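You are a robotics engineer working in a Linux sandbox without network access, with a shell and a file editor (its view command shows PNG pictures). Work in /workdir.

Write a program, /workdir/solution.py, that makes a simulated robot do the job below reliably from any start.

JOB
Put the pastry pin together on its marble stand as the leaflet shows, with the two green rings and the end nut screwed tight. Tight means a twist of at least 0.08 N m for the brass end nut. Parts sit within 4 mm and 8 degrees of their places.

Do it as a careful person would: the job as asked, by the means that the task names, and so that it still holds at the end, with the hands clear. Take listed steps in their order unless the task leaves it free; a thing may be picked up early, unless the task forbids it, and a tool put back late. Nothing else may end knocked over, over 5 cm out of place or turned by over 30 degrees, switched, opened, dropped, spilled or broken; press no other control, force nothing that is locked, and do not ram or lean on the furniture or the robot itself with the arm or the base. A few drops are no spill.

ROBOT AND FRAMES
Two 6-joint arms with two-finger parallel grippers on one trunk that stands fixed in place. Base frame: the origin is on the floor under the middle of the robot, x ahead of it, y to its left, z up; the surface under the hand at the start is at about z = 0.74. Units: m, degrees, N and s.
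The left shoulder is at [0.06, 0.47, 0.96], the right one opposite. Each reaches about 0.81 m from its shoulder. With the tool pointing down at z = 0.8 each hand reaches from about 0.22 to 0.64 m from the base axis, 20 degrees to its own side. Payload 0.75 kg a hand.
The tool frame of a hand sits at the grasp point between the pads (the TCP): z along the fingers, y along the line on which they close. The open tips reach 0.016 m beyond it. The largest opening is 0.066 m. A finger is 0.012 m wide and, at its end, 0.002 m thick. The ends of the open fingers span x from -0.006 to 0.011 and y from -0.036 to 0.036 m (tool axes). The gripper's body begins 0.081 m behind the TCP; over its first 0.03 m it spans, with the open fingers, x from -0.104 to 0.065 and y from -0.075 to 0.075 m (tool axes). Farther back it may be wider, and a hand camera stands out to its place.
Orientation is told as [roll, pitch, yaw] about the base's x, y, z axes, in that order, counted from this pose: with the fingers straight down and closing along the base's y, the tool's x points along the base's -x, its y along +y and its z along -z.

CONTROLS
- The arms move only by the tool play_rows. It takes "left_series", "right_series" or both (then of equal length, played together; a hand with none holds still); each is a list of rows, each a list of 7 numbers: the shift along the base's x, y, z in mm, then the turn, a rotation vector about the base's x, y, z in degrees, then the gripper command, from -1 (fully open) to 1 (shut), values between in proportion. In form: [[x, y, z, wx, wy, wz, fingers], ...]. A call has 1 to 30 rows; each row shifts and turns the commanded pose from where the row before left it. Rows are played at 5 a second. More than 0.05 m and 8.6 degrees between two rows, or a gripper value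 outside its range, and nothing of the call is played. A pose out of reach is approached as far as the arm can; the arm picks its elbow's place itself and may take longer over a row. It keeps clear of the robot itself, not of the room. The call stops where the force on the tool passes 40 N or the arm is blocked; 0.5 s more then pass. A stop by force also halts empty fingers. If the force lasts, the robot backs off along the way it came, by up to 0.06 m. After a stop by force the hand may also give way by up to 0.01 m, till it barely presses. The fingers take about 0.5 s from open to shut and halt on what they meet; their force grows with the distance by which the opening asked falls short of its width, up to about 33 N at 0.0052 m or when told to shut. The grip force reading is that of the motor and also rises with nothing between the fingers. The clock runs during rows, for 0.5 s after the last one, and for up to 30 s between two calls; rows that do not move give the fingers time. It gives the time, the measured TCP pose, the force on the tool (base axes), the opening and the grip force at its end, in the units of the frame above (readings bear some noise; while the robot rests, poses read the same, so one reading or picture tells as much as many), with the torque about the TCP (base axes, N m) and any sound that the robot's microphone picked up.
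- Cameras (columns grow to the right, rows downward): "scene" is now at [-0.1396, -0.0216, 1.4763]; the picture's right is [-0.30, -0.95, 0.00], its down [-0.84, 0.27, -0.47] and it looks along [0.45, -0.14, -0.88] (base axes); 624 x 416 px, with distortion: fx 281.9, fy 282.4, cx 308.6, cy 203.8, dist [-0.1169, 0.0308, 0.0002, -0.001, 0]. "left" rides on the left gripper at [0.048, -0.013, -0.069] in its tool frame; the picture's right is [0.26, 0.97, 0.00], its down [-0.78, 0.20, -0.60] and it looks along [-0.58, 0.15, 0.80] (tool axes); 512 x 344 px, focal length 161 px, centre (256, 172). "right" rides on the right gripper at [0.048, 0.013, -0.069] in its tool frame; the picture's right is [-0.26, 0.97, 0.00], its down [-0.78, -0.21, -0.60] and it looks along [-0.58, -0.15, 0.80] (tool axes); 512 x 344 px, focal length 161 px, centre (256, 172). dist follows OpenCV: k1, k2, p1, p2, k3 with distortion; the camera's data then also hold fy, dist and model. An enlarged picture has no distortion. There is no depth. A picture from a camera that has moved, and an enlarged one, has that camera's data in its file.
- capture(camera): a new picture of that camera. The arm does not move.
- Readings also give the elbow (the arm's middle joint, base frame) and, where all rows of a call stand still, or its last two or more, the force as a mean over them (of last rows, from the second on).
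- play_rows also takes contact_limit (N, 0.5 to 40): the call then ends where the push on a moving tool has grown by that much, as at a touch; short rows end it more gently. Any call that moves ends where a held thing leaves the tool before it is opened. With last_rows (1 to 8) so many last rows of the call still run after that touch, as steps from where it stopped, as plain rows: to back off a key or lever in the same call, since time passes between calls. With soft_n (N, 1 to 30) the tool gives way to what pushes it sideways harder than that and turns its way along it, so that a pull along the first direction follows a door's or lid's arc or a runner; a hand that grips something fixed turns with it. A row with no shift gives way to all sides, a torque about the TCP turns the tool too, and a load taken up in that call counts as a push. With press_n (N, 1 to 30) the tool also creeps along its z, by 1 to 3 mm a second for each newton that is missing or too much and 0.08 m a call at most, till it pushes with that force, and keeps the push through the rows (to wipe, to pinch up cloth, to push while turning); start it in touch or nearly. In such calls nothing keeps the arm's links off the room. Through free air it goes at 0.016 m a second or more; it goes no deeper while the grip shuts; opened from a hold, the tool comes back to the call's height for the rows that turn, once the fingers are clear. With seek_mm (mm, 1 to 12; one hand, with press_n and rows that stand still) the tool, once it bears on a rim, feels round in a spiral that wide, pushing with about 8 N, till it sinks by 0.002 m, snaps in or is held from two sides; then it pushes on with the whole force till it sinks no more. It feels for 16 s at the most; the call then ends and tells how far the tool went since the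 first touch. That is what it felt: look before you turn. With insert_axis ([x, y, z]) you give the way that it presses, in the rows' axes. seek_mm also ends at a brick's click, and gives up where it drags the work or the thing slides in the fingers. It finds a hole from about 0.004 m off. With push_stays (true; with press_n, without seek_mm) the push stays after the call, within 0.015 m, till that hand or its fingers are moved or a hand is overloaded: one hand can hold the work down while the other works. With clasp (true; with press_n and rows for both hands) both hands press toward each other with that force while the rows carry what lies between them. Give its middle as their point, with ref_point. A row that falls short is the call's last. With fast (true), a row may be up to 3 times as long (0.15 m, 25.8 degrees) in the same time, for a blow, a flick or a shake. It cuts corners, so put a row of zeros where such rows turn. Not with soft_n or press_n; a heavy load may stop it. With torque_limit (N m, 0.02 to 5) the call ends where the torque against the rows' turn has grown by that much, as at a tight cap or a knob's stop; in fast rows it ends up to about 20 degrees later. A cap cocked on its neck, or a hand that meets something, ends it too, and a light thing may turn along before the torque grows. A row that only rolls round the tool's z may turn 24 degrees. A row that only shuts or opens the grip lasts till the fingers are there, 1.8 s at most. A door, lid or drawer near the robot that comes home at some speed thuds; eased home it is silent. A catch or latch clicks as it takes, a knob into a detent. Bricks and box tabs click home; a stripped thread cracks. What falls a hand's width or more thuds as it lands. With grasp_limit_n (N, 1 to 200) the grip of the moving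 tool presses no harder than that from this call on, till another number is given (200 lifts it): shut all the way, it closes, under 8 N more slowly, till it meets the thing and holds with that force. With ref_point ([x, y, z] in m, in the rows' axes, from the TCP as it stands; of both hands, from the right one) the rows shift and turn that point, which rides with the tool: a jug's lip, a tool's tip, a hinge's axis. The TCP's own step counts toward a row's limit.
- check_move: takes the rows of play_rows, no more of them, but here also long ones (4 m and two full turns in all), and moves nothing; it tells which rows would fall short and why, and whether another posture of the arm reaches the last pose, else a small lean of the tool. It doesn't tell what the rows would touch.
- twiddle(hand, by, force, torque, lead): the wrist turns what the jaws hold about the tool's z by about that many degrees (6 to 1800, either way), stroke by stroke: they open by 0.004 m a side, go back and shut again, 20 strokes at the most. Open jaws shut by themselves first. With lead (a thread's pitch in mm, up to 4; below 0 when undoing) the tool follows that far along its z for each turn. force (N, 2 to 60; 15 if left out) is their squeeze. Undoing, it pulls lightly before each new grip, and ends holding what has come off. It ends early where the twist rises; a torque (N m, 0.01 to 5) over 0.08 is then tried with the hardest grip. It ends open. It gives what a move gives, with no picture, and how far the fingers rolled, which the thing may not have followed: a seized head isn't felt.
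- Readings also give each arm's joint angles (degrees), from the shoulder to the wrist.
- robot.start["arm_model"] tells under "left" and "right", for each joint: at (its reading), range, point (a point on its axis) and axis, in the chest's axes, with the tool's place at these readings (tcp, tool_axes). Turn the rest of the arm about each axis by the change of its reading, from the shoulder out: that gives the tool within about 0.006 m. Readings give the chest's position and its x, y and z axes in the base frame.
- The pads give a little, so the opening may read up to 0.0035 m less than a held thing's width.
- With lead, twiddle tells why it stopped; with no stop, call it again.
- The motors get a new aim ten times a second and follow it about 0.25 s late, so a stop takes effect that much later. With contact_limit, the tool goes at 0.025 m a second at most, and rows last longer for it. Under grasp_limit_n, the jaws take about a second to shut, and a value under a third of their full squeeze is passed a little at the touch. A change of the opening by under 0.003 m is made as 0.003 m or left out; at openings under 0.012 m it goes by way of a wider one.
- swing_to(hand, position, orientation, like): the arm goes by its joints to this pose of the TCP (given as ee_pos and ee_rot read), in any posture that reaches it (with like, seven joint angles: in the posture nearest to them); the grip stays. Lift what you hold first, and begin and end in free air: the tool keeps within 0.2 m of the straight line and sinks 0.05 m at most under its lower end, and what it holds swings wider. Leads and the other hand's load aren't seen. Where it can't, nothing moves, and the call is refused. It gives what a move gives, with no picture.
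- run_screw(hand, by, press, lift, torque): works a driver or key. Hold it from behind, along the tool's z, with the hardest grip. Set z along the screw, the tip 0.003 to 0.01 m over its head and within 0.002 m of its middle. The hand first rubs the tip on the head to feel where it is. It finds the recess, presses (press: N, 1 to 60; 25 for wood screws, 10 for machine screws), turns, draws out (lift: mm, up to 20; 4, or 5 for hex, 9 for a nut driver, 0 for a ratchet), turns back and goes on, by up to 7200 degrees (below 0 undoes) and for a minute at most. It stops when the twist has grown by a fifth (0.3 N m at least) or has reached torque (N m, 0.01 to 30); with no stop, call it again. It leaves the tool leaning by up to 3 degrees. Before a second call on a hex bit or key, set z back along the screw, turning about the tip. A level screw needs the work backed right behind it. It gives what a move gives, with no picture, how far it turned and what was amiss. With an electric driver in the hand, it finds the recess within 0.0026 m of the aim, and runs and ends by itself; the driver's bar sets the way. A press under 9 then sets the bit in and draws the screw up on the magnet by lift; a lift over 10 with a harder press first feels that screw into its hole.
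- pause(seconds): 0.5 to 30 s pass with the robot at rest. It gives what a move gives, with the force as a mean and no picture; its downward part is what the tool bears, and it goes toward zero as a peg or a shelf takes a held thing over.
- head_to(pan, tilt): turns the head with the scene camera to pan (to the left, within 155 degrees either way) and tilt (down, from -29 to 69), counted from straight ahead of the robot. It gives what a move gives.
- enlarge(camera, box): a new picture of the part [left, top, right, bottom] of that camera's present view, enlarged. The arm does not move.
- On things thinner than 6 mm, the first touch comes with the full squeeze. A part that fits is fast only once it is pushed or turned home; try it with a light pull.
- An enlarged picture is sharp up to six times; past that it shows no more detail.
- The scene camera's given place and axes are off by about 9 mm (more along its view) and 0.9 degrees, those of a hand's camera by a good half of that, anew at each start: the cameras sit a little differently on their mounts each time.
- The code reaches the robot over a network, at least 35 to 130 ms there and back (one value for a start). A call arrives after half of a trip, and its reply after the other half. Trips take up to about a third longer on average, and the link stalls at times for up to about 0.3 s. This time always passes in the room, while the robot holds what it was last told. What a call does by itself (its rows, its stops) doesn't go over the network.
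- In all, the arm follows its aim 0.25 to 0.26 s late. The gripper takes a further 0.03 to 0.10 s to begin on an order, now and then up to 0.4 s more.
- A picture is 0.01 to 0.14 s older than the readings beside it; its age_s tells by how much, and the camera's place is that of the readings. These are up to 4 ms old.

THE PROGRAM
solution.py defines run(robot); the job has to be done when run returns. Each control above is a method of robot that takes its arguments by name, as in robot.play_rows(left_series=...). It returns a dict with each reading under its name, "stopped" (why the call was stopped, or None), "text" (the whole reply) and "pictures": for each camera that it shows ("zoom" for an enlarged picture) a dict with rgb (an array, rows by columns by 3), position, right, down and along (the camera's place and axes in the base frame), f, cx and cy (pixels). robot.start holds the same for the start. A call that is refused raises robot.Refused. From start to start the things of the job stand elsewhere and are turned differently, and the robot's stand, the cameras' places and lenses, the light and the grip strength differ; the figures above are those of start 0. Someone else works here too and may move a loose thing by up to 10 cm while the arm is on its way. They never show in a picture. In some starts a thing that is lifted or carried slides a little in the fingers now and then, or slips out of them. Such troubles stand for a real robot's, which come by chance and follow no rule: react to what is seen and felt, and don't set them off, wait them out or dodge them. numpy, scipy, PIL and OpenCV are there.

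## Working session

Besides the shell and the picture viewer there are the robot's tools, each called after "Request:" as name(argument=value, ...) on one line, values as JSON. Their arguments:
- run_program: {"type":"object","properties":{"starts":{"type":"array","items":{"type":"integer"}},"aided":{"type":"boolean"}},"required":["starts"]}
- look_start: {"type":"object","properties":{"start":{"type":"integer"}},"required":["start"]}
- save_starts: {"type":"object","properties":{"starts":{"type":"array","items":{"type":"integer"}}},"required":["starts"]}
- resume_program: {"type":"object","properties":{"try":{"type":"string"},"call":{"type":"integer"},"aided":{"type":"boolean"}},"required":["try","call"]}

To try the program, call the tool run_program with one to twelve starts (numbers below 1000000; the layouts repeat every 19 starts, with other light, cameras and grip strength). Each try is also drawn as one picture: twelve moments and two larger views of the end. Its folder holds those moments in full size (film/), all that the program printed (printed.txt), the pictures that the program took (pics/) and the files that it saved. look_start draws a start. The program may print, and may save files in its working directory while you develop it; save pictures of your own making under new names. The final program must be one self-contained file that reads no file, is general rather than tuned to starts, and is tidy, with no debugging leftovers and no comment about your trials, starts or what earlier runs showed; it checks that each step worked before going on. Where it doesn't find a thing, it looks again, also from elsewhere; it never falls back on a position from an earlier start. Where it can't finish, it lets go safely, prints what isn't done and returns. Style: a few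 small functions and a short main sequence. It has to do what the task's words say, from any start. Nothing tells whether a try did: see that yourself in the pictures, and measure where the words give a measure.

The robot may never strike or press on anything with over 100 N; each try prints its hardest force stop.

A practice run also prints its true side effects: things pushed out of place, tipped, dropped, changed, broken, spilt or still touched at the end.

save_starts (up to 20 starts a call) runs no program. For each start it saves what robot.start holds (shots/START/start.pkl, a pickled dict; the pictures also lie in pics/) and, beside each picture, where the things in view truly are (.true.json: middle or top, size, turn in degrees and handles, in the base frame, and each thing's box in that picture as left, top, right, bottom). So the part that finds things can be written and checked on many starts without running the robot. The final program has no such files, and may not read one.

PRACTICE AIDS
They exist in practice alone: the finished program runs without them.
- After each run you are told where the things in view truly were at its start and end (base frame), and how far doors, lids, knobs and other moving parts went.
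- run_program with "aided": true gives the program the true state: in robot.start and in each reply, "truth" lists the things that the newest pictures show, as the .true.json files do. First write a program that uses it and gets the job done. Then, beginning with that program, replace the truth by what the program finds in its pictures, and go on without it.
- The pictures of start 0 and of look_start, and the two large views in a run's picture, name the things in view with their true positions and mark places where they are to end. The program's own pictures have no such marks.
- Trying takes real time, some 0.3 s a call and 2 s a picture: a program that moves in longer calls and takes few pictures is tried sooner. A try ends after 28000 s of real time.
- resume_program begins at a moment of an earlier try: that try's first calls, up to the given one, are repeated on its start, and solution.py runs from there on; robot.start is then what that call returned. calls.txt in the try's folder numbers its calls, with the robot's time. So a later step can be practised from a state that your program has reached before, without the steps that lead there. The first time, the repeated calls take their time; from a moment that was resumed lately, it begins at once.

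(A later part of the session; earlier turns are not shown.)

View /workdir/v/stop3010.png

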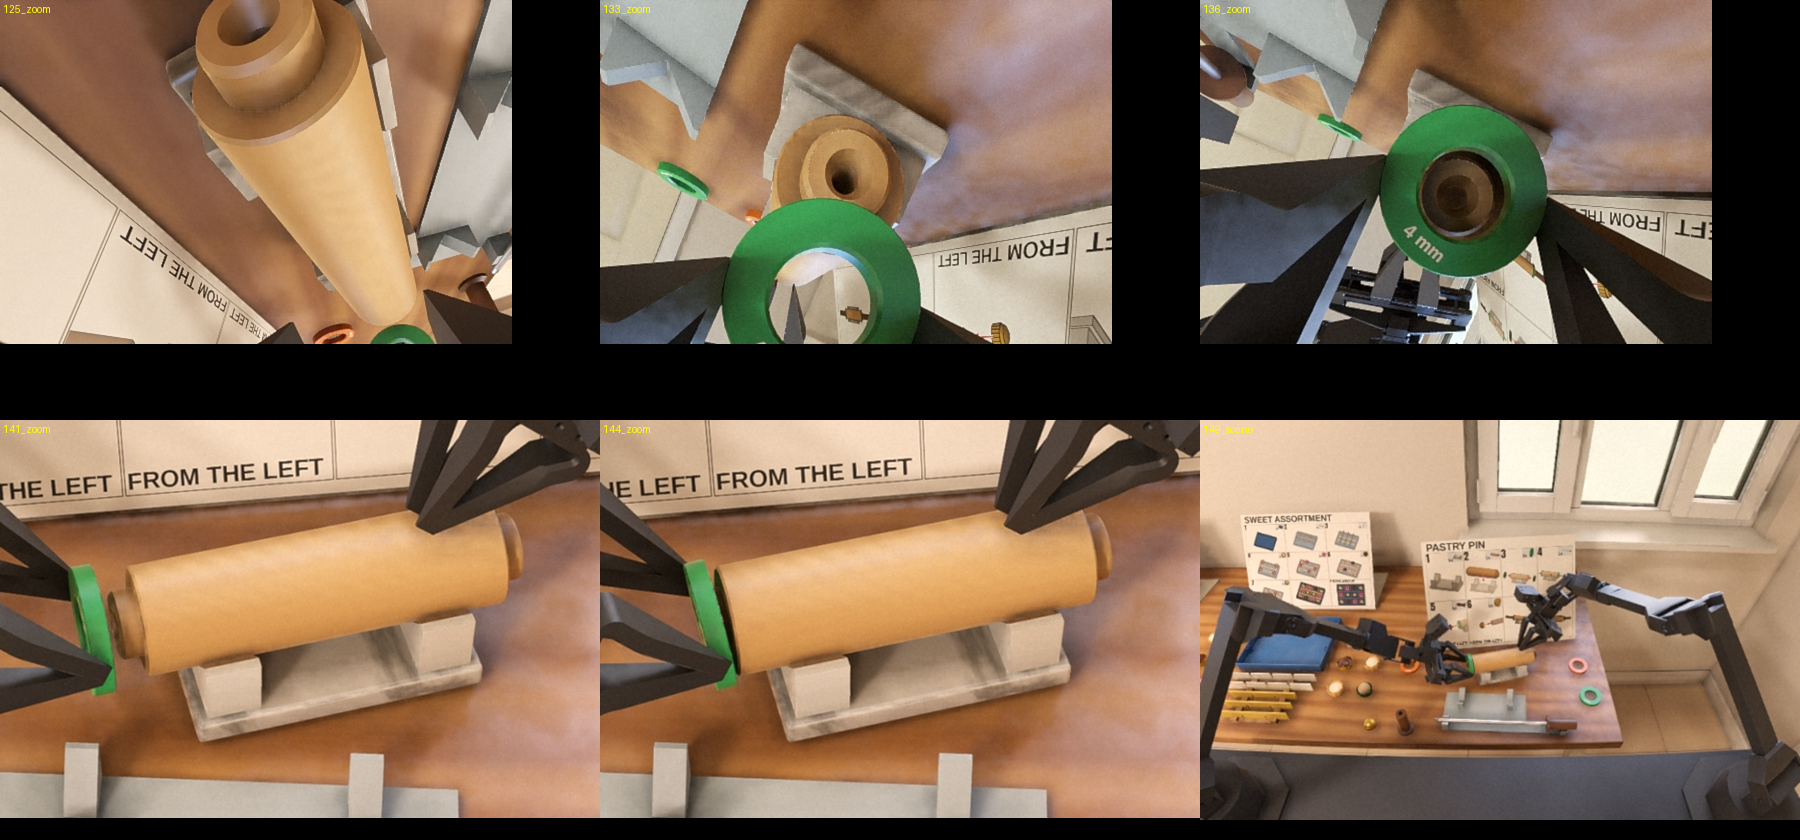

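Request:
run_program(starts=[3012,3013,3014,3015,3016,3017,3018,3019,3020,3021,3022,3023])

```text
start 3012: the program ran to its end; ended at 1151 s after 591 calls; force stops 0; side effects: none; picture: runs/076_start3012/film.png
truly, at the start (base frame, m): marble pin stand middle [0.478, 0.08, 0.762], turned -90.0 degrees; pin barrel middle [0.379, 0.14, 0.781], turned -177.0 degrees; green gauge ring middle [0.519, -0.072, 0.744], turned 97.0 degrees; green gauge ring middle [0.36, -0.176, 0.744], turned 152.0 degrees; handled axle middle [0.314, 0.087, 0.766], turned 89.0 degrees; loose pin handle middle [0.396, 0.306, 0.775], turned -25.0 degrees; brass end nut middle [0.502, 0.253, 0.749], turned -170.0 degrees; orange gauge ring middle [0.475, -0.145, 0.744], turned -90.0 degrees; notched rest middle [0.352, 0.089, 0.754], turned -87.0 degrees; orange gauge ring middle [0.475, 0.315, 0.744], turned -90.0 degrees; tamarind ball middle [0.39, 0.417, 0.755], turned -97.0 degrees; pastry pin leaflet middle [0.673, 0.09, 0.873], turned -88.0 degrees; coconut tart middle [0.475, 0.417, 0.751], turned -90.0 degrees; coconut tart middle [0.39, 0.493, 0.751], turned -97.0 degrees; pink coconut square middle [0.56, 0.417, 0.754], turned -83.0 degrees; coconut drop middle [0.475, 0.493, 0.754], turned -90.0 degrees
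truly, at the end (base frame, m): marble pin stand middle [0.478, 0.08, 0.762], turned -90.0 degrees; pin barrel middle [0.478, 0.079, 0.79], turned 0.0 degrees; green gauge ring middle [0.478, -0.005, 0.789], turned 0.0 degrees; green gauge ring middle [0.478, 0.164, 0.789], turned 0.0 degrees; handled axle middle [0.478, 0.084, 0.789], turned 0.0 degrees; loose pin handle middle [0.478, 0.205, 0.788], turned 0.0 degrees; brass end nut middle [0.479, 0.249, 0.789], turned -179.0 degrees; coconut tart middle [0.39, 0.493, 0.751], turned -97.0 degrees; tamarind ball middle [0.39, 0.417, 0.755], turned -97.0 degrees; coconut drop middle [0.475, 0.493, 0.754], turned -90.0 degrees; coconut tart middle [0.475, 0.417, 0.751], turned -90.0 degrees; short divider middle [0.302, 0.675, 0.759], turned -90.0 degrees; short divider middle [0.331, 0.675, 0.759], turned -90.0 degrees; short divider middle [0.36, 0.675, 0.759], turned -90.0 degrees; long divider middle [0.389, 0.675, 0.759], turned -90.0 degrees; divider rack middle [0.36, 0.675, 0.747], turned -90.0 degrees
The pin is together; the nut took a twist of 0.14 N m.

start 3013: the program ran to its end; ended at 1068 s after 505 calls; force stops 0; side effects: none; picture: runs/076_start3013/film.png
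truly, at the start (base frame, m): marble pin stand middle [0.473, -0.015, 0.762], turned -91.0 degrees; pin barrel middle [0.388, 0.011, 0.781], turned 180.0 degrees; green gauge ring middle [0.492, -0.164, 0.744], turned -72.0 degrees; green gauge ring middle [0.307, -0.31, 0.744], turned -132.0 degrees; handled axle middle [0.319, -0.038, 0.766], turned 85.0 degrees; loose pin handle middle [0.4, 0.18, 0.775], turned -62.0 degrees; brass end nut middle [0.486, 0.127, 0.749], turned -176.0 degrees; orange gauge ring middle [0.475, -0.245, 0.744], turned -90.0 degrees; notched rest middle [0.357, -0.039, 0.754], turned -91.0 degrees; orange gauge ring middle [0.475, 0.215, 0.744], turned -90.0 degrees; tamarind ball middle [0.39, 0.317, 0.755], turned -97.0 degrees; coconut tart middle [0.475, 0.317, 0.751], turned -90.0 degrees; pastry pin leaflet middle [0.673, 0.009, 0.873], turned -86.0 degrees; coconut tart middle [0.39, 0.393, 0.751], turned -97.0 degrees; pink coconut square middle [0.56, 0.317, 0.754], turned -83.0 degrees; coconut drop middle [0.475, 0.393, 0.754], turned -90.0 degrees
truly, at the end (base frame, m): marble pin stand middle [0.473, -0.015, 0.762], turned -90.0 degrees; pin barrel middle [0.473, -0.016, 0.79], turned -176.0 degrees; green gauge ring middle [0.473, -0.1, 0.789], turned 0.0 degrees; green gauge ring middle [0.474, 0.069, 0.789], turned 180.0 degrees; handled axle middle [0.473, -0.011, 0.789], turned -2.0 degrees; loose pin handle middle [0.474, 0.11, 0.788], turned 180.0 degrees; brass end nut middle [0.475, 0.154, 0.789], turned 0.0 degrees; short divider middle [0.302, 0.575, 0.759], turned -90.0 degrees; short divider middle [0.331, 0.575, 0.759], turned -90.0 degrees; short divider middle [0.36, 0.575, 0.759], turned -90.0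 degrees; coconut tart middle [0.39, 0.393, 0.751], turned -97.0 degrees; long divider middle [0.389, 0.575, 0.759], turned -90.0 degrees; divider rack middle [0.36, 0.575, 0.747], turned -90.0 degrees; long divider middle [0.418, 0.575, 0.759], turned -90.0 degrees; tamarind ball middle [0.39, 0.317, 0.755], turned -97.0 degrees; coconut drop middle [0.475, 0.393, 0.754], turned -90.0 degrees
The pin is together; the nut took a twist of 0.12 N m.

start 3014: the program ran to its end; ended at 1111 s after 537 calls; force stops 0; side effects: none; picture: runs/076_start3014/film.png
truly, at the start (base frame, m): marble pin stand middle [0.468, -0.023, 0.762], turned -88.0 degrees; pin barrel middle [0.371, 0.082, 0.781], turned -177.0 degrees; green gauge ring middle [0.471, -0.153, 0.744], turned 129.0 degrees; green gauge ring middle [0.371, -0.23, 0.744], turned -34.0 degrees; handled axle middle [0.305, 0.028, 0.766], turned 89.0 degrees; loose pin handle middle [0.41, 0.237, 0.775], turned 77.0 degrees; brass end nut middle [0.453, 0.106, 0.749], turned -120.0 degrees; orange gauge ring middle [0.475, -0.245, 0.744], turned -90.0 degrees; notched rest middle [0.343, 0.03, 0.754], turned -87.0 degrees; orange gauge ring middle [0.475, 0.215, 0.744], turned -90.0 degrees; tamarind ball middle [0.39, 0.317, 0.755], turned -97.0 degrees; coconut tart middle [0.475, 0.317, 0.751], turned -90.0 degrees; pastry pin leaflet middle [0.67, -0.046, 0.873], turned -88.0 degrees; coconut tart middle [0.39, 0.393, 0.751], turned -97.0 degrees; pink coconut square middle [0.56, 0.317, 0.754], turned -83.0 degrees; coconut drop middle [0.475, 0.393, 0.754], turned -90.0 degrees
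truly, at the end (base frame, m): marble pin stand middle [0.468, -0.023, 0.762], turned -88.0 degrees; pin barrel middle [0.468, -0.023, 0.79], turned 2.0 degrees; green gauge ring middle [0.471, -0.107, 0.789], turned -178.0 degrees; green gauge ring middle [0.466, 0.062, 0.789], turned 2.0 degrees; handled axle middle [0.468, -0.019, 0.789], turned 2.0 degrees; loose pin handle middle [0.465, 0.102, 0.788], turned 2.0 degrees; brass end nut middle [0.463, 0.147, 0.789], turned -178.0 degrees; short divider middle [0.302, 0.575, 0.759], turned -90.0 degrees; short divider middle [0.331, 0.575, 0.759], turned -90.0 degrees; short divider middle [0.36, 0.575, 0.759], turned -90.0 degrees; long divider middle [0.389, 0.575, 0.759], turned -90.0 degrees; coconut tart middle [0.39, 0.393, 0.751], turned -97.0 degrees; divider rack middle [0.36, 0.575, 0.747], turned -90.0 degrees; long divider middle [0.418, 0.575, 0.759], turned -90.0 degrees; tamarind ball middle [0.39, 0.317, 0.755], turned -97.0 degrees; coconut drop middle [0.475, 0.393, 0.754], turned -90.0 degrees
While trying to move the end nut aside: the end nut is not where it was.
The pin is together; the nut took a twist of 0.13 N m.

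start 3015: the program ran to its end; ended at 1084 s after 530 calls; force stops 0; side effects: none; picture: runs/076_start3015/film.png
truly, at the start (base frame, m): marble pin stand middle [0.568, -0.005, 0.762], turned 99.0 degrees; pin barrel middle [0.466, 0.035, 0.781], turned -179.0 degrees; green gauge ring middle [0.542, 0.11, 0.744], turned 89.0 degrees; green gauge ring middle [0.486, -0.217, 0.744], turned -167.0 degrees; handled axle middle [0.399, -0.017, 0.766], turned 87.0 degrees; loose pin handle middle [0.452, 0.235, 0.775], turned -152.0 degrees; brass end nut middle [0.362, 0.23, 0.749], turned 49.0 degrees; tamarind ball middle [0.49, 0.367, 0.755], turned -97.0 degrees; notched rest middle [0.437, -0.016, 0.754], turned -89.0 degrees; orange gauge ring middle [0.575, 0.265, 0.744], turned -90.0 degrees; coconut tart middle [0.575, 0.367, 0.751], turned -90.0 degrees; coconut tart middle [0.49, 0.443, 0.751], turned -97.0 degrees; orange gauge ring middle [0.575, -0.195, 0.744], turned -90.0 degrees; coconut drop middle [0.575, 0.443, 0.754], turned -90.0 degrees; pink coconut square middle [0.66, 0.367, 0.754], turned -83.0 degrees; pink coconut square middle [0.66, 0.443, 0.754], turned -83.0 degrees
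truly, at the end (base frame, m): marble pin stand middle [0.568, -0.006, 0.762], turned 99.0 degrees; pin barrel middle [0.568, -0.006, 0.79], turned 9.0 degrees; green gauge ring middle [0.556, 0.078, 0.789], turned -171.0 degrees; green gauge ring middle [0.582, -0.09, 0.789], turned -171.0 degrees; handled axle middle [0.568, -0.002, 0.789], turned -171.0 degrees; loose pin handle middle [0.549, 0.118, 0.788], turned 9.0 degrees; brass end nut middle [0.542, 0.161, 0.789], turned 9.0 degrees; short divider middle [0.402, 0.625, 0.759], turned -90.0 degrees; coconut tart middle [0.49, 0.443, 0.751], turned -97.0 degrees; short divider middle [0.431, 0.625, 0.759], turned -90.0 degrees; tamarind ball middle [0.49, 0.367, 0.755], turned -97.0 degrees; short divider middle [0.46, 0.625, 0.759], turned -90.0 degrees; divider rack middle [0.46, 0.625, 0.747], turned -90.0 degrees; long divider middle [0.489, 0.625, 0.759], turned -90.0 degrees; long divider middle [0.518, 0.625, 0.759], turned -90.0 degrees; coconut drop middle [0.575, 0.443, 0.754], turned -90.0 degrees
The pin is together; the nut took a twist of 0.18 N m.

start 3016: the program ran to its end; ended at 1095 s after 563 calls; force stops 0; side effects: none; picture: runs/076_start3016/film.png
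truly, at the start (base frame, m): marble pin stand middle [0.466, 0.027, 0.762], turned -84.0 degrees; pin barrel middle [0.362, 0.078, 0.781], turned -177.0 degrees; green gauge ring middle [0.409, -0.093, 0.744], turned -85.0 degrees; green gauge ring middle [0.35, -0.197, 0.744], turned 74.0 degrees; handled axle middle [0.296, 0.026, 0.766], turned 88.0 degrees; loose pin handle middle [0.305, 0.294, 0.775], turned -99.0 degrees; brass end nut middle [0.427, 0.156, 0.749], turned 10.0 degrees; notched rest middle [0.334, 0.027, 0.754], turned -88.0 degrees; orange gauge ring middle [0.475, -0.195, 0.744], turned -90.0 degrees; orange gauge ring middle [0.475, 0.265, 0.744], turned -90.0 degrees; tamarind ball middle [0.39, 0.367, 0.755], turned -97.0 degrees; coconut tart middle [0.475, 0.367, 0.751], turned -90.0 degrees; pastry pin leaflet middle [0.665, 0.051, 0.873], turned -81.0 degrees; coconut tart middle [0.39, 0.443, 0.751], turned -97.0 degrees; pink coconut square middle [0.56, 0.367, 0.754], turned -83.0 degrees; coconut drop middle [0.475, 0.443, 0.754], turned -90.0 degrees
truly, at the end (base frame, m): marble pin stand middle [0.468, 0.027, 0.762], turned -84.0 degrees; pin barrel middle [0.468, 0.026, 0.79], turned 6.0 degrees; green gauge ring middle [0.477, -0.058, 0.789], turned -174.0 degrees; green gauge ring middle [0.459, 0.111, 0.789], turned 6.0 degrees; handled axle middle [0.468, 0.031, 0.789], turned -174.0 degrees; loose pin handle middle [0.455, 0.151, 0.788], turned 6.0 degrees; brass end nut middle [0.45, 0.195, 0.789], turned -174.0 degrees; coconut tart middle [0.39, 0.443, 0.751], turned -97.0 degrees; tamarind ball middle [0.39, 0.367, 0.755], turned -97.0 degrees; short divider middle [0.331, 0.625, 0.759], turned -90.0 degrees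; short divider middle [0.302, 0.625, 0.759], turned -90.0 degrees; short divider middle [0.36, 0.625, 0.759], turned -90.0 degrees; coconut drop middle [0.475, 0.443, 0.754], turned -90.0 degrees; long divider middle [0.389, 0.625, 0.759], turned -90.0 degrees; divider rack middle [0.36, 0.625, 0.747], turned -90.0 degrees; long divider middle [0.418, 0.625, 0.759], turned -90.0 degrees
The pin is together; the nut took a twist of 0.22 N m.

start 3017: the program ran to its end; ended at 1163 s after 593 calls; force stops 0; side effects: none; picture: runs/076_start3017/film.png
truly, at the start (base frame, m): marble pin stand middle [0.511, 0.069, 0.762], turned -88.0 degrees; pin barrel middle [0.426, 0.111, 0.781], turned -179.0 degrees; green gauge ring middle [0.46, -0.1, 0.744], turned -82.0 degrees; green gauge ring middle [0.351, -0.168, 0.744], turned 116.0 degrees; handled axle middle [0.359, 0.06, 0.766], turned 87.0 degrees; loose pin handle middle [0.456, 0.267, 0.775], turned 141.0 degrees; brass end nut middle [0.37, 0.279, 0.749], turned -41.0 degrees; notched rest middle [0.397, 0.061, 0.754], turned -89.0 degrees; orange gauge ring middle [0.525, 0.265, 0.744], turned -90.0 degrees; tamarind ball middle [0.44, 0.367, 0.755], turned -97.0 degrees; coconut tart middle [0.525, 0.367, 0.751], turned -90.0 degrees; coconut tart middle [0.44, 0.443, 0.751], turned -97.0 degrees; coconut drop middle [0.525, 0.443, 0.754], turned -90.0 degrees; pink coconut square middle [0.61, 0.367, 0.754], turned -83.0 degrees; pastry pin leaflet middle [0.702, 0.024, 0.873], turned -86.0 degrees; orange gauge ring middle [0.525, -0.195, 0.744], turned -90.0 degrees
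truly, at the end (base frame, m): marble pin stand middle [0.51, 0.069, 0.762], turned -88.0 degrees; pin barrel middle [0.51, 0.07, 0.79], turned -178.0 degrees; green gauge ring middle [0.513, -0.015, 0.789], turned -178.0 degrees; green gauge ring middle [0.508, 0.154, 0.789], turned 2.0 degrees; handled axle middle [0.51, 0.074, 0.789], turned 2.0 degrees; loose pin handle middle [0.507, 0.195, 0.788], turned -178.0 degrees; brass end nut middle [0.505, 0.239, 0.789], turned 2.0 degrees; coconut tart middle [0.44, 0.443, 0.751], turned -97.0 degrees; short divider middle [0.352, 0.625, 0.759], turned -90.0 degrees; short divider middle [0.381, 0.625, 0.759], turned -90.0 degrees; tamarind ball middle [0.44, 0.367, 0.755], turned -97.0 degrees; short divider middle [0.41, 0.625, 0.759], turned -90.0 degrees; long divider middle [0.439, 0.625, 0.759], turned -90.0 degrees; divider rack middle [0.41, 0.625, 0.747], turned -90.0 degrees; long divider middle [0.468, 0.625, 0.759], turned -90.0 degrees; coconut drop middle [0.525, 0.443, 0.754], turned -90.0 degrees
The pin is together; the nut took a twist of 0.14 N m.

start 3018: the program ran to its end; ended at 1017 s after 492 calls; force stops 0; side effects: none; picture: runs/076_start3018/film.png
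truly, at the start (base frame, m): marble pin stand middle [0.51, 0.004, 0.762], turned -92.0 degrees; pin barrel middle [0.422, -0.028, 0.781], turned -179.0 degrees; green gauge ring middle [0.526, -0.207, 0.744], turned -86.0 degrees; green gauge ring middle [0.359, -0.321, 0.744], turned -109.0 degrees; handled axle middle [0.355, -0.079, 0.766], turned 87.0 degrees; loose pin handle middle [0.448, 0.202, 0.775], turned -141.0 degrees; brass end nut middle [0.389, 0.168, 0.749], turned -24.0 degrees; notched rest middle [0.393, -0.079, 0.754], turned -89.0 degrees; tamarind ball middle [0.44, 0.267, 0.755], turned -97.0 degrees; orange gauge ring middle [0.525, 0.165, 0.744], turned -90.0 degrees; coconut tart middle [0.525, 0.267, 0.751], turned -90.0 degrees; orange gauge ring middle [0.525, -0.295, 0.744], turned -90.0 degrees; coconut tart middle [0.44, 0.343, 0.751], turned -97.0 degrees; coconut drop middle [0.525, 0.343, 0.754], turned -90.0 degrees; pink coconut square middle [0.61, 0.267, 0.754], turned -83.0 degrees; pastry pin leaflet middle [0.679, -0.075, 0.873], turned -90.0 degrees
truly, at the end (base frame, m): marble pin stand middle [0.511, 0.004, 0.762], turned -92.0 degrees; pin barrel middle [0.511, 0.003, 0.79], turned -2.0 degrees; green gauge ring middle [0.508, -0.082, 0.789], turned 178.0 degrees; green gauge ring middle [0.514, 0.087, 0.789], turned -2.0 degrees; handled axle middle [0.511, 0.007, 0.789], turned 178.0 degrees; loose pin handle middle [0.515, 0.128, 0.788], turned 178.0 degrees; brass end nut middle [0.516, 0.172, 0.789], turned -2.0 degrees; short divider middle [0.352, 0.525, 0.759], turned -90.0 degrees; short divider middle [0.381, 0.525, 0.759], turned -90.0 degrees; short divider middle [0.41, 0.525, 0.759], turned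 -90.0 degrees; long divider middle [0.439, 0.525, 0.759], turned -90.0 degrees; divider rack middle [0.41, 0.525, 0.747], turned -90.0 degrees; long divider middle [0.468, 0.525, 0.759], turned -90.0 degrees; coconut tart middle [0.44, 0.343, 0.751], turned -97.0 degrees; tamarind ball middle [0.44, 0.267, 0.755], turned -97.0 degrees; coconut drop middle [0.525, 0.343, 0.754], turned -90.0 degrees
The pin is together; the nut took a twist of 0.22 N m.

start 3019: the program ran to its end; ended at 2035 s after 1005 calls; force stops 0; side effects: none; picture: runs/076_start3019/film.png
truly, at the start (base frame, m): marble pin stand middle [0.519, 0.092, 0.762], turned -95.0 degrees; pin barrel middle [0.416, 0.021, 0.781], turned -179.0 degrees; green gauge ring middle [0.523, -0.095, 0.744], turned -128.0 degrees; green gauge ring middle [0.438, -0.27, 0.744], turned -138.0 degrees; handled axle middle [0.349, -0.03, 0.766], turned 87.0 degrees; loose pin handle middle [0.381, 0.221, 0.775], turned -34.0 degrees; brass end nut middle [0.46, 0.223, 0.749], turned -48.0 degrees; notched rest middle [0.387, -0.03, 0.754], turned -89.0 degrees; orange gauge ring middle [0.525, -0.245, 0.744], turned -90.0 degrees; tamarind ball middle [0.44, 0.317, 0.755], turned -97.0 degrees; orange gauge ring middle [0.525, 0.215, 0.744], turned -90.0 degrees; pastry pin leaflet middle [0.696, -0.011, 0.873], turned -86.0 degrees
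truly, at the end (base frame, m): marble pin stand middle [0.518, 0.092, 0.762], turned -95.0 degrees; pin barrel middle [0.518, 0.092, 0.79], turned -5.0 degrees; green gauge ring middle [0.51, 0.007, 0.789], turned -5.0 degrees; green gauge ring middle [0.527, 0.176, 0.789], turned 175.0 degrees; handled axle middle [0.519, 0.096, 0.789], turned -5.0 degrees; loose pin handle middle [0.53, 0.217, 0.788], turned 175.0 degrees; brass end nut middle [0.534, 0.261, 0.789], turned -5.0 degrees; short divider middle [0.352, 0.575, 0.759], turned -90.0 degrees; short divider middle [0.381, 0.575, 0.759], turned -90.0 degrees; short divider middle [0.41, 0.575, 0.759], turned -90.0 degrees; coconut tart middle [0.44, 0.393, 0.751], turned -97.0 degrees; long divider middle [0.439, 0.575, 0.759], turned -90.0 degrees; divider rack middle [0.41, 0.575, 0.747], turned -90.0 degrees; long divider middle [0.468, 0.575, 0.759], turned -90.0 degrees; tamarind ball middle [0.44, 0.317, 0.755], turned -97.0 degrees; coconut drop middle [0.525, 0.393, 0.754], turned -90.0 degrees
While trying to fit the right ring: the green ring is not where it was.
While trying to screw the nut tight: the nut does not get tight.
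While trying to screw the nut tight: the nut does not get tight.
While trying to screw the nut tight: the nut does not get tight.
The pin is together; the nut took a twist of 0.13 N m.

start 3020: the program ran to its end; ended at 1111 s after 549 calls; force stops 0; side effects: none; picture: runs/076_start3020/film.png
truly, at the start (base frame, m): marble pin stand middle [0.478, -0.02, 0.762], turned -90.0 degrees; pin barrel middle [0.386, 0.054, 0.781], turned -175.0 degrees; green gauge ring middle [0.404, -0.159, 0.744], turned -73.0 degrees; green gauge ring middle [0.382, -0.263, 0.744], turned -18.0 degrees; handled axle middle [0.322, -0.001, 0.766], turned 91.0 degrees; loose pin handle middle [0.387, 0.252, 0.775], turned 41.0 degrees; brass end nut middle [0.299, 0.225, 0.749], turned -38.0 degrees; notched rest middle [0.36, 0.002, 0.754], turned -85.0 degrees; orange gauge ring middle [0.475, -0.245, 0.744], turned -90.0 degrees; orange gauge ring middle [0.475, 0.215, 0.744], turned -90.0 degrees; tamarind ball middle [0.39, 0.317, 0.755], turned -97.0 degrees; coconut tart middle [0.475, 0.317, 0.751], turned -90.0 degrees; pastry pin leaflet middle [0.653, -0.052, 0.873], turned -97.0 degrees; coconut tart middle [0.39, 0.393, 0.751], turned -97.0 degrees; pink coconut square middle [0.56, 0.317, 0.754], turned -83.0 degrees; coconut drop middle [0.475, 0.393, 0.754], turned -90.0 degrees
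truly, at the end (base frame, m): marble pin stand middle [0.478, -0.02, 0.762], turned -90.0 degrees; pin barrel middle [0.478, -0.021, 0.79], turned 0.0 degrees; green gauge ring middle [0.478, -0.106, 0.789], turned 180.0 degrees; green gauge ring middle [0.479, 0.063, 0.789], turned 0.0 degrees; handled axle middle [0.478, -0.017, 0.789], turned 0.0 degrees; loose pin handle middle [0.479, 0.104, 0.788], turned 180.0 degrees; brass end nut middle [0.479, 0.148, 0.789], turned 180.0 degrees; short divider middle [0.302, 0.575, 0.759], turned -90.0 degrees; short divider middle [0.331, 0.575, 0.759], turned -90.0 degrees; short divider middle [0.36, 0.575, 0.759], turned -90.0 degrees; coconut tart middle [0.39, 0.393, 0.751], turned -97.0 degrees; long divider middle [0.389, 0.575, 0.759], turned -90.0 degrees; divider rack middle [0.36, 0.575, 0.747], turned -90.0 degrees; long divider middle [0.418, 0.575, 0.759], turned -90.0 degrees; tamarind ball middle [0.39, 0.317, 0.755], turned -97.0 degrees; coconut drop middle [0.475, 0.393, 0.754], turned -90.0 degrees
While trying to fit the loose handle: the loose handle is not where it was.
The pin is together; the nut took a twist of 0.20 N m.

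start 3021: the program ran to its end; ended at 1006 s after 476 calls; force stops 0; side effects: none; picture: runs/076_start3021/film.png
truly, at the start (base frame, m): marble pin stand middle [0.475, -0.059, 0.762], turned -92.0 degrees; pin barrel middle [0.396, 0.02, 0.781], turned 179.0 degrees; green gauge ring middle [0.411, -0.173, 0.744], turned -97.0 degrees; green gauge ring middle [0.318, -0.255, 0.744], turned 119.0 degrees; handled axle middle [0.327, -0.029, 0.766], turned 85.0 degrees; loose pin handle middle [0.383, 0.217, 0.775], turned -93.0 degrees; brass end nut middle [0.322, 0.279, 0.749], turned 49.0 degrees; notched rest middle [0.365, -0.03, 0.754], turned -91.0 degrees; orange gauge ring middle [0.475, 0.215, 0.744], turned -90.0 degrees; tamarind ball middle [0.39, 0.317, 0.755], turned -97.0 degrees; pastry pin leaflet middle [0.654, 0.035, 0.873], turned -97.0 degrees; coconut tart middle [0.475, 0.317, 0.751], turned -90.0 degrees; orange gauge ring middle [0.475, -0.245, 0.744], turned -90.0 degrees; coconut tart middle [0.39, 0.393, 0.751], turned -97.0 degrees; pink coconut square middle [0.56, 0.317, 0.754], turned -83.0 degrees; coconut drop middle [0.475, 0.393, 0.754], turned -90.0 degrees
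truly, at the end (base frame, m): marble pin stand middle [0.474, -0.059, 0.762], turned -92.0 degrees; pin barrel middle [0.474, -0.061, 0.79], turned -176.0 degrees; green gauge ring middle [0.472, -0.145, 0.789], turned 178.0 degrees; green gauge ring middle [0.477, 0.024, 0.789], turned 178.0 degrees; handled axle middle [0.474, -0.055, 0.789], turned -2.0 degrees; loose pin handle middle [0.478, 0.066, 0.788], turned 179.0 degrees; brass end nut middle [0.48, 0.11, 0.789], turned -2.0 degrees; short divider middle [0.302, 0.575, 0.759], turned -90.0 degrees; short divider middle [0.331, 0.575, 0.759], turned -90.0 degrees; short divider middle [0.36, 0.575, 0.759], turned -90.0 degrees; long divider middle [0.389, 0.575, 0.759], turned -90.0 degrees; coconut tart middle [0.39, 0.393, 0.751], turned -97.0 degrees; divider rack middle [0.36, 0.575, 0.747], turned -90.0 degrees; long divider middle [0.418, 0.575, 0.759], turned -90.0 degrees; tamarind ball middle [0.39, 0.317, 0.755], turned -97.0 degrees; coconut drop middle [0.475, 0.393, 0.754], turned -90.0 degrees
The pin is together; the nut took a twist of 0.11 N m.

start 3022: the program ran to its end; ended at 984 s after 489 calls; force stops 0; side effects: none; picture: runs/076_start3022/film.png
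truly, at the start (base frame, m): marble pin stand middle [0.528, -0.07, 0.762], turned -90.0 degrees; pin barrel middle [0.431, -0.032, 0.781], turned 175.0 degrees; green gauge ring middle [0.463, -0.206, 0.744], turned -82.0 degrees; green gauge ring middle [0.376, -0.293, 0.744], turned 175.0 degrees; handled axle middle [0.359, -0.075, 0.766], turned 81.0 degrees; loose pin handle middle [0.38, 0.157, 0.775], turned -22.0 degrees; brass end nut middle [0.441, 0.168, 0.749], turned 117.0 degrees; notched rest middle [0.397, -0.079, 0.754], turned -95.0 degrees; tamarind ball middle [0.44, 0.267, 0.755], turned -97.0 degrees; orange gauge ring middle [0.525, 0.165, 0.744], turned -90.0 degrees; coconut tart middle [0.525, 0.267, 0.751], turned -90.0 degrees; coconut tart middle [0.44, 0.343, 0.751], turned -97.0 degrees; orange gauge ring middle [0.525, -0.295, 0.744], turned -90.0 degrees; coconut drop middle [0.525, 0.343, 0.754], turned -90.0 degrees; pink coconut square middle [0.61, 0.267, 0.754], turned -83.0 degrees; pastry pin leaflet middle [0.692, -0.101, 0.873], turned -89.0 degrees
truly, at the end (base frame, m): marble pin stand middle [0.529, -0.07, 0.762], turned -90.0 degrees; pin barrel middle [0.529, -0.071, 0.79], turned 0.0 degrees; green gauge ring middle [0.529, -0.155, 0.789], turned 0.0 degrees; green gauge ring middle [0.53, 0.014, 0.789], turned 180.0 degrees; handled axle middle [0.529, -0.065, 0.789], turned 180.0 degrees; loose pin handle middle [0.53, 0.056, 0.788], turned 0.0 degrees; brass end nut middle [0.531, 0.1, 0.789], turned 180.0 degrees; short divider middle [0.352, 0.525, 0.759], turned -90.0 degrees; short divider middle [0.381, 0.525, 0.759], turned -90.0 degrees; short divider middle [0.41, 0.525, 0.759], turned -90.0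 degrees; long divider middle [0.439, 0.525, 0.759], turned -90.0 degrees; divider rack middle [0.41, 0.525, 0.747], turned -90.0 degrees; long divider middle [0.468, 0.525, 0.759], turned -90.0 degrees; coconut tart middle [0.44, 0.343, 0.751], turned -97.0 degrees; tamarind ball middle [0.44, 0.267, 0.755], turned -97.0 degrees; coconut drop middle [0.525, 0.343, 0.754], turned -90.0 degrees
The pin is together; the nut took a twist of 0.13 N m.

start 3023: the program ran to its end; ended at 1082 s after 518 calls; force stops 0; side effects: none; picture: runs/076_start3023/film.png
truly, at the start (base frame, m): marble pin stand middle [0.457, -0.104, 0.762], turned -94.0 degrees; pin barrel middle [0.375, -0.084, 0.781], turned 179.0 degrees; green gauge ring middle [0.46, -0.235, 0.744], turned 11.0 degrees; green gauge ring middle [0.309, -0.351, 0.744], turned 93.0 degrees; handled axle middle [0.305, -0.132, 0.766], turned 84.0 degrees; loose pin handle middle [0.385, 0.137, 0.775], turned 126.0 degrees; brass end nut middle [0.467, 0.003, 0.749], turned -133.0 degrees; orange gauge ring middle [0.475, -0.345, 0.744], turned -90.0 degrees; notched rest middle [0.343, -0.133, 0.754], turned -92.0 degrees; tamarind ball middle [0.39, 0.217, 0.755], turned -97.0 degrees; orange gauge ring middle [0.475, 0.115, 0.744], turned -90.0 degrees; coconut tart middle [0.475, 0.217, 0.751], turned -90.0 degrees; coconut tart middle [0.39, 0.293, 0.751], turned -97.0 degrees; pastry pin leaflet middle [0.623, -0.112, 0.873], turned -90.0 degrees; coconut drop middle [0.475, 0.293, 0.754], turned -90.0 degrees; pink coconut square middle [0.56, 0.217, 0.754], turned -83.0 degrees
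truly, at the end (base frame, m): marble pin stand middle [0.457, -0.104, 0.762], turned -95.0 degrees; pin barrel middle [0.457, -0.106, 0.79], turned -5.0 degrees; green gauge ring middle [0.45, -0.19, 0.789], turned 175.0 degrees; green gauge ring middle [0.464, -0.021, 0.789], turned -5.0 degrees; handled axle middle [0.457, -0.101, 0.789], turned -5.0 degrees; loose pin handle middle [0.467, 0.02, 0.788], turned 175.0 degrees; brass end nut middle [0.471, 0.064, 0.789], turned -5.0 degrees; short divider middle [0.302, 0.475, 0.759], turned -90.0 degrees; short divider middle [0.331, 0.475, 0.759], turned -90.0 degrees; short divider middle [0.36, 0.475, 0.759], turned -90.0 degrees; long divider middle [0.389, 0.475, 0.759], turned -90.0 degrees; divider rack middle [0.36, 0.475, 0.747], turned -90.0 degrees; long divider middle [0.418, 0.475, 0.759], turned -90.0 degrees; coconut tart middle [0.39, 0.293, 0.751], turned -97.0 degrees; pink coconut square middle [0.39, 0.657, 0.754], turned -97.0 degrees; orange gauge ring middle [0.475, -0.345, 0.744], turned -90.0 degrees
While trying to move the end nut aside: the end nut is not where it was.
The pin is together; the nut took a twist of 0.18 N m.
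```

```bash
cd /workdir && md5sum solution.py final_v3.py && python3 - <<'EOF'
import numpy as np
E={3012:[(478,80,-90),(478,79),(478,-5),(478,164),(478,84),(478,205),(479,249)],
3013:[(473,-15,-90),(473,-16),(473,-100),(474,69),(473,-11),(474,110),(475,154)],
3014:[(468,-23,-88),(468,-23),(471,-107),(466,62),(468,-19),(465,102),(463,147)],
3015:[(568,-6,99),(568,-6),(582,-90),(556,78),(568,-2),(549,118),(542,161)],
3016:[(468,27,-84),(468,26),(477,-58),(459,111),(468,31),(455,151),(450,195)],
3017:[(510,69,-88),(510,70),(513,-15),(508,154),(510,74),(507,195),(505,239)],
3018:[(511,4,-92),(511,3),(508,-82),(514,87),(511,7),(515,128),(516,172)],
3019:[(518,92,-95),(518,92),(510,7),(527,176),(519,96),(530,217),(534,261)],
3020:[(478,-20,-90),(478,-21),(478,-106),(479,63),(478,-17),(479,104),(479,148)],
3021:[(474,-59,-92),(474,-61),(472,-145),(477,24),(474,-55),(478,66),(480,110)],
3022:[(529,-70,-90),(529,-71),(529,-155),(530,14),(529,-65),(530,56),(531,100)],
3023:[(457,-104,-95),(457,-106),(450,-190),(464,-21),(457,-101),(467,20),(471,64)]}
for n,(s,*p) in E.items():
    a=np.radians(s[2]%180); ax=np.array([np.cos(a),np.sin(a)])
    print(n,np.round([np.linalg.norm(np.array(q)-s[:2]-ax*d) for q,d in zip(p,(0,-84.5,84.5,5,125,169))],1))
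EOF
awk 'NR>=380 {d=$2-p; p=$2; printf "%s:%s%.1f ", $1, substr($4,1,2), d} END{print ""}' runs/076_start3019/calls.txt
```

```text
25059c189cb4978ee7e597474bb0a569  solution.py
25059c189cb4978ee7e597474bb0a569  final_v3.py
3012 [1.  0.5 0.5 1.  0.  1. ]
3013 [1.  0.5 1.1 1.  1.  2. ]
3014 [0.  0.5 1.1 1.  1.4 1.4]
3015 [0.  0.9 1.3 1.2 0.8 0.4]
3016 [1.  1.  0.2 1.1 0.3 0.3]
3017 [1.  0.5 1.1 0.2 1.7 1.4]
3018 [1.  1.6 1.4 2.  1.  1.3]
3019 [0.  1.  1.6 1.1 1.2 1.4]
3020 [1.  1.5 1.8 2.  1.4 1.4]
3021 [2.  1.8 1.4 1.  0.4 0.1]
3022 [1.  0.5 1.1 0.  1.4 2.2]
3023 [2.  1.9 1.2 2.  1.  0.8]
380:pl684.6 381:en0.2 382:pl1.9 383:en0.1 384:pl1.7 385:pl1.4 386:pl2.3 387:pl6.7 388:pl0.9 389:en0.1 390:pl2.1 391:en0.1 392:pl2.2 393:en0.1 394:pl2.7 395:pl0.8 396:pl1.2 397:pl3.6 398:pl1.6 399:pl3.6 400:pl1.4 401:pl3.6 402:pl1.5 403:pl3.6 404:pl1.4 405:pl3.6 406:pl1.4 407:pl3.6 408:pl1.4 409:pl3.6 410:pl1.5 411:pl3.6 412:pl1.4 413:pl3.5 414:pl1.5 415:pl3.6 416:pl1.4 417:pl3.6 418:pl1.4 419:pl3.6 420:pl1.4 421:pl3.6 422:pl1.4 423:pl3.6 424:pl1.4 425:pl3.6 426:pl1.4 427:pl3.6 428:en0.1 429:pl2.4 430:en0.1 431:pl3.0 432:pl2.0 433:pl2.2 434:pl0.8 435:pl1.4 436:pl3.7 437:pl1.3 438:pl3.7 439:pl1.4 440:pl3.6 441:pl1.4 442:pl3.6 443:pl1.4 444:pl3.6 445:pl1.4 446:pl3.6 447:pl1.2 448:pl1.6 449:pl0.8 450:pl1.4 451:pl3.6 452:pl1.4 453:pl3.6 454:pl1.2 455:pl1.3 456:pl0.8 457:pl1.4 458:pl3.6 459:pl1.4 460:pl3.6 461:pl1.4 462:pl3.6 463:pl1.4 464:pl3.6 465:pl1.4 466:pl3.6 467:pl1.2 468:pl3.6 469:pl1.4 470:pl3.6 471:pl1.4 472:pl3.6 473:pl1.4 474:pl3.6 475:pl1.4 476:pl3.6 477:pl1.4 478:pl3.6 479:pl1.2 480:pl3.6 481:pl1.4 482:pl3.6 483:pl1.4 484:pl3.6 485:pl1.4 486:pl3.6 487:pl1.4 488:pl3.6 489:pl1.4 490:pl3.6 491:pl1.4 492:pl3.6 493:pl1.5 494:pl3.6 495:pl1.6 496:pl3.6 497:pl1.6 498:pl3.6 499:pl1.4 500:pl3.6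 501:pl1.4 502:pl3.6 503:pl1.4 504:pl3.6 505:pl1.4 506:pl3.6 507:pl1.2 508:pl3.6 509:pl1.2 510:pl0.8 511:pl1.4 512:pl3.6 513:pl1.4 514:pl3.6 515:pl1.4 516:pl3.6 517:pl1.4 518:pl3.6 519:pl1.4 520:pl3.6 521:pl1.5 522:pl3.6 523:pl1.4 524:pl3.6 525:pl1.3 526:pl3.6 527:pl1.3 528:pl1.6 529:pl1.6 530:pl0.8 531:pl1.4 532:pl3.6 533:pl1.4 534:pl3.6 535:pl1.4 536:pl3.6 537:pl1.4 538:pl3.6 539:pl1.2 540:pl1.6 541:pl0.8 542:pl1.4 543:pl3.6 544:pl1.4 545:pl3.6 546:pl1.4 547:pl3.6 548:pl1.4 549:pl3.6 550:pl1.4 551:pl3.6 552:pl1.5 553:pl3.6 554:pl1.4 555:pl3.6 556:pl1.4 557:pl3.6 558:pl1.2 559:pl1.6 560:pl1.8 561:pl0.8 562:pl1.4 563:pl3.6 564:pl1.3 565:pl3.7 566:pl1.4 567:pl3.6 568:pl1.3 569:pl3.7 570:pl1.2 571:pl1.2 572:pl0.8 573:pl1.3 574:pl3.6 575:pl1.4 576:pl3.6 577:pl1.4 578:pl3.7 579:pl1.4 580:pl3.6 581:pl1.4 582:pl3.6 583:pl1.4 584:pl3.6 585:pl1.4 586:pl3.6 587:pl1.5 588:pl3.6 589:pl1.2 590:pl1.6 591:pl1.8 592:pl0.8 593:pl1.4 594:pl3.6 595:pl1.4 596:pl3.6 597:pl1.4 598:pl3.6 599:pl1.4 600:pl3.6 601:pl1.4 602:pl3.6 603:pl1.4 604:pl3.6 605:pl1.4 606:pl3.6 607:pl1.2 608:pl3.6 609:pl1.4 610:pl3.6 611:pl1.4 612:pl3.6 613:pl1.2 614:pl1.2 615:pl0.8 616:pl1.4 617:pl3.6 618:pl1.4 619:pl3.6 620:pl1.4 621:pl3.6 622:pl1.4 623:pl3.6 624:pl1.4 625:pl3.7 626:pl1.5 627:pl3.6 628:pl1.4 629:pl3.6 630:pl1.4 631:pl3.6 632:pl1.4 633:pl3.6 634:pl1.4 635:pl3.6 636:pl1.4 637:pl3.6 638:pl1.4 639:pl3.6 640:pl1.4 641:pl3.6 642:pl1.4 643:pl3.6 644:pl1.4 645:pl3.6 646:pl1.4 647:pl3.8 648:pl1.4 649:pl3.6 650:pl1.4 651:pl3.6 652:pl1.4 653:pl3.6 654:pl1.4 655:pl3.6 656:pl1.4 657:pl3.6 658:pl1.4 659:pl3.6 660:pl1.8 661:pl3.6 662:pl1.6 663:pl3.6 664:pl1.4 665:pl3.6 666:pl1.4 667:pl3.6 668:pl1.4 669:pl3.6 670:pl1.4 671:pl3.7 672:pl1.4 673:pl3.6 674:pl1.4 675:pl3.6 676:pl1.4 677:pl3.6 678:pl1.4 679:pl3.6 680:pl1.2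 681:pl0.8 682:pl1.4 683:pl3.7 684:pl1.4 685:pl3.6 686:pl1.4 687:pl3.6 688:pl1.4 689:pl3.6 690:pl1.4 691:pl3.6 692:pl1.4 693:pl3.6 694:pl1.4 695:pl3.6 696:pl1.2 697:pl3.6 698:pl1.4 699:pl3.6 700:pl1.4 701:pl3.6 702:pl1.4 703:pl3.6 704:pl1.4 705:pl3.7 706:he1.1 707:ca0.1 708:pl0.8 709:pl0.8 710:pl0.8 711:pl1.8 712:pl2.2 713:pl5.9 714:sw0.8 715:pl2.2 716:pl6.7 717:pl2.6 718:sw0.8 719:en0.1 720:en0.1 721:en0.5 722:pl2.2 723:pl6.3 724:en0.1 725:pl1.7 726:pl1.4 727:en0.0 728:pl2.2 729:pl1.2 730:pl1.4 731:pl0.8 732:pl0.8 733:pl1.4 734:pl4.3 735:pl2.4 736:en0.1 737:pl3.8 738:en0.1 739:pl1.8 740:pl1.3 741:pl6.2 742:en0.1 743:pl2.4 744:en0.1 745:pl2.4 746:pl1.2 747:pl1.2 748:pl1.4 749:pl0.8 750:pl1.4 751:pl3.4 752:pl1.4 753:pl3.4 754:pl1.4 755:pl3.3 756:pl1.5 757:pl3.4 758:pl1.4 759:pl3.4 760:pl1.4 761:pl3.4 762:pl1.4 763:pl3.4 764:pl1.4 765:pl3.4 766:pl1.4 767:pl3.4 768:pl1.4 769:pl3.4 770:pl1.6 771:pl3.4 772:pl1.4 773:pl3.4 774:pl1.4 775:pl3.4 776:pl1.4 777:pl3.4 778:pl1.4 779:pl3.4 780:pl1.4 781:pl3.4 782:pl1.4 783:pl3.4 784:pl1.2 785:pl3.4 786:pl1.4 787:pl3.4 788:pl1.4 789:pl3.4 790:pl1.4 791:pl3.4 792:pl1.4 793:pl3.4 794:pl1.4 795:pl3.4 796:pl1.4 797:pl3.4 798:he1.1 799:ca0.1 800:pl0.8 801:pl1.1 802:pl0.8 803:pl1.4 804:pl2.1 805:pl6.2 806:sw0.8 807:pl2.0 808:pl6.7 809:pl2.2 810:sw0.8 811:en0.1 812:en0.1 813:en0.5 814:pl2.2 815:pl6.2 816:en0.1 817:pl2.1 818:en0.1 819:pl2.3 820:pl1.2 821:pl1.2 822:pl1.4 823:pl0.8 824:pl0.9 825:pl1.4 826:pl4.1 827:pl2.5 828:en0.1 829:pl3.8 830:en0.1 831:pl1.6 832:pl1.3 833:pl6.2 834:en0.1 835:pl2.1 836:en0.1 837:pl2.2 838:pl1.4 839:pl0.8 840:pl1.4 841:pl3.4 842:pl1.4 843:pl3.4 844:pl1.4 845:pl3.4 846:pl1.5 847:pl3.4 848:pl1.4 849:pl3.4 850:pl1.2 851:pl3.4 852:pl1.5 853:pl3.4 854:pl1.4 855:pl3.4 856:pl1.4 857:pl3.4 858:pl1.4 859:pl3.5 860:pl1.4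 861:pl3.4 862:pl1.4 863:pl3.4 864:pl1.5 865:pl3.4 866:pl1.4 867:pl3.4 868:pl1.4 869:pl3.4 870:pl1.4 871:pl3.4 872:pl1.4 873:pl3.4 874:pl1.4 875:pl3.4 876:pl1.4 877:pl3.4 878:pl1.4 879:pl3.5 880:pl1.4 881:pl3.4 882:pl1.4 883:pl3.3 884:pl1.4 885:pl3.5 886:pl1.3 887:pl3.5 888:he1.1 889:ca0.1 890:pl0.8 891:pl0.8 892:pl0.8 893:pl1.4 894:pl2.2 895:pl6.2 896:sw0.8 897:pl2.2 898:pl6.7 899:pl2.2 900:sw0.8 901:en0.1 902:en0.1 903:en0.5 904:pl2.3 905:pl6.2 906:en0.1 907:pl2.1 908:en0.1 909:pl2.2 910:pl1.2 911:pl1.2 912:pl1.2 913:pl1.2 914:pl1.2 915:pl1.2 916:pl1.2 917:pl1.4 918:pl0.8 919:pl0.9 920:pl1.4 921:pl4.2 922:pl2.4 923:en0.0 924:pl3.9 925:en0.1 926:pl1.6 927:pl1.3 928:pl6.6 929:en0.1 930:pl2.4 931:en0.1 932:pl2.3 933:pl1.2 934:pl1.2 935:pl1.2 936:pl1.4 937:pl0.8 938:pl1.6 939:pl3.4 940:pl1.4 941:pl3.5 942:pl1.1 943:pl1.7 944:pl0.8 945:pl1.4 946:pl3.4 947:pl1.4 948:pl3.3 949:pl1.4 950:pl3.5 951:pl1.4 952:pl3.5 953:pl1.4 954:pl3.4 955:pl1.2 956:pl3.4 957:pl1.4 958:pl3.4 959:pl1.4 960:pl3.4 961:pl1.5 962:pl3.4 963:pl1.4 964:pl3.4 965:pl1.4 966:pl3.4 967:pl1.4 968:pl3.4 969:en0.1 970:pl1.4 971:pl0.9 972:pl0.8 973:pl1.4 974:pl2.1 975:pl6.7 976:sw0.8 977:pl2.2 978:pl6.7 979:pl2.3 980:sw0.9 981:en0.1 982:en0.1 983:en0.5 984:pl2.2 985:pl6.7 986:pl1.0 987:en0.1 988:pl2.3 989:en0.1 990:pl2.3 991:pl1.4 992:pl1.5 993:pl1.9 994:pl2.0 995:pl0.8 996:pl0.8 997:pl0.8 998:pl1.4 999:pl2.0 1000:pl6.6 1001:pl1.0 1002:sw0.8 1003:en0.2 1004:en0.1 1005:en0.5 
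```

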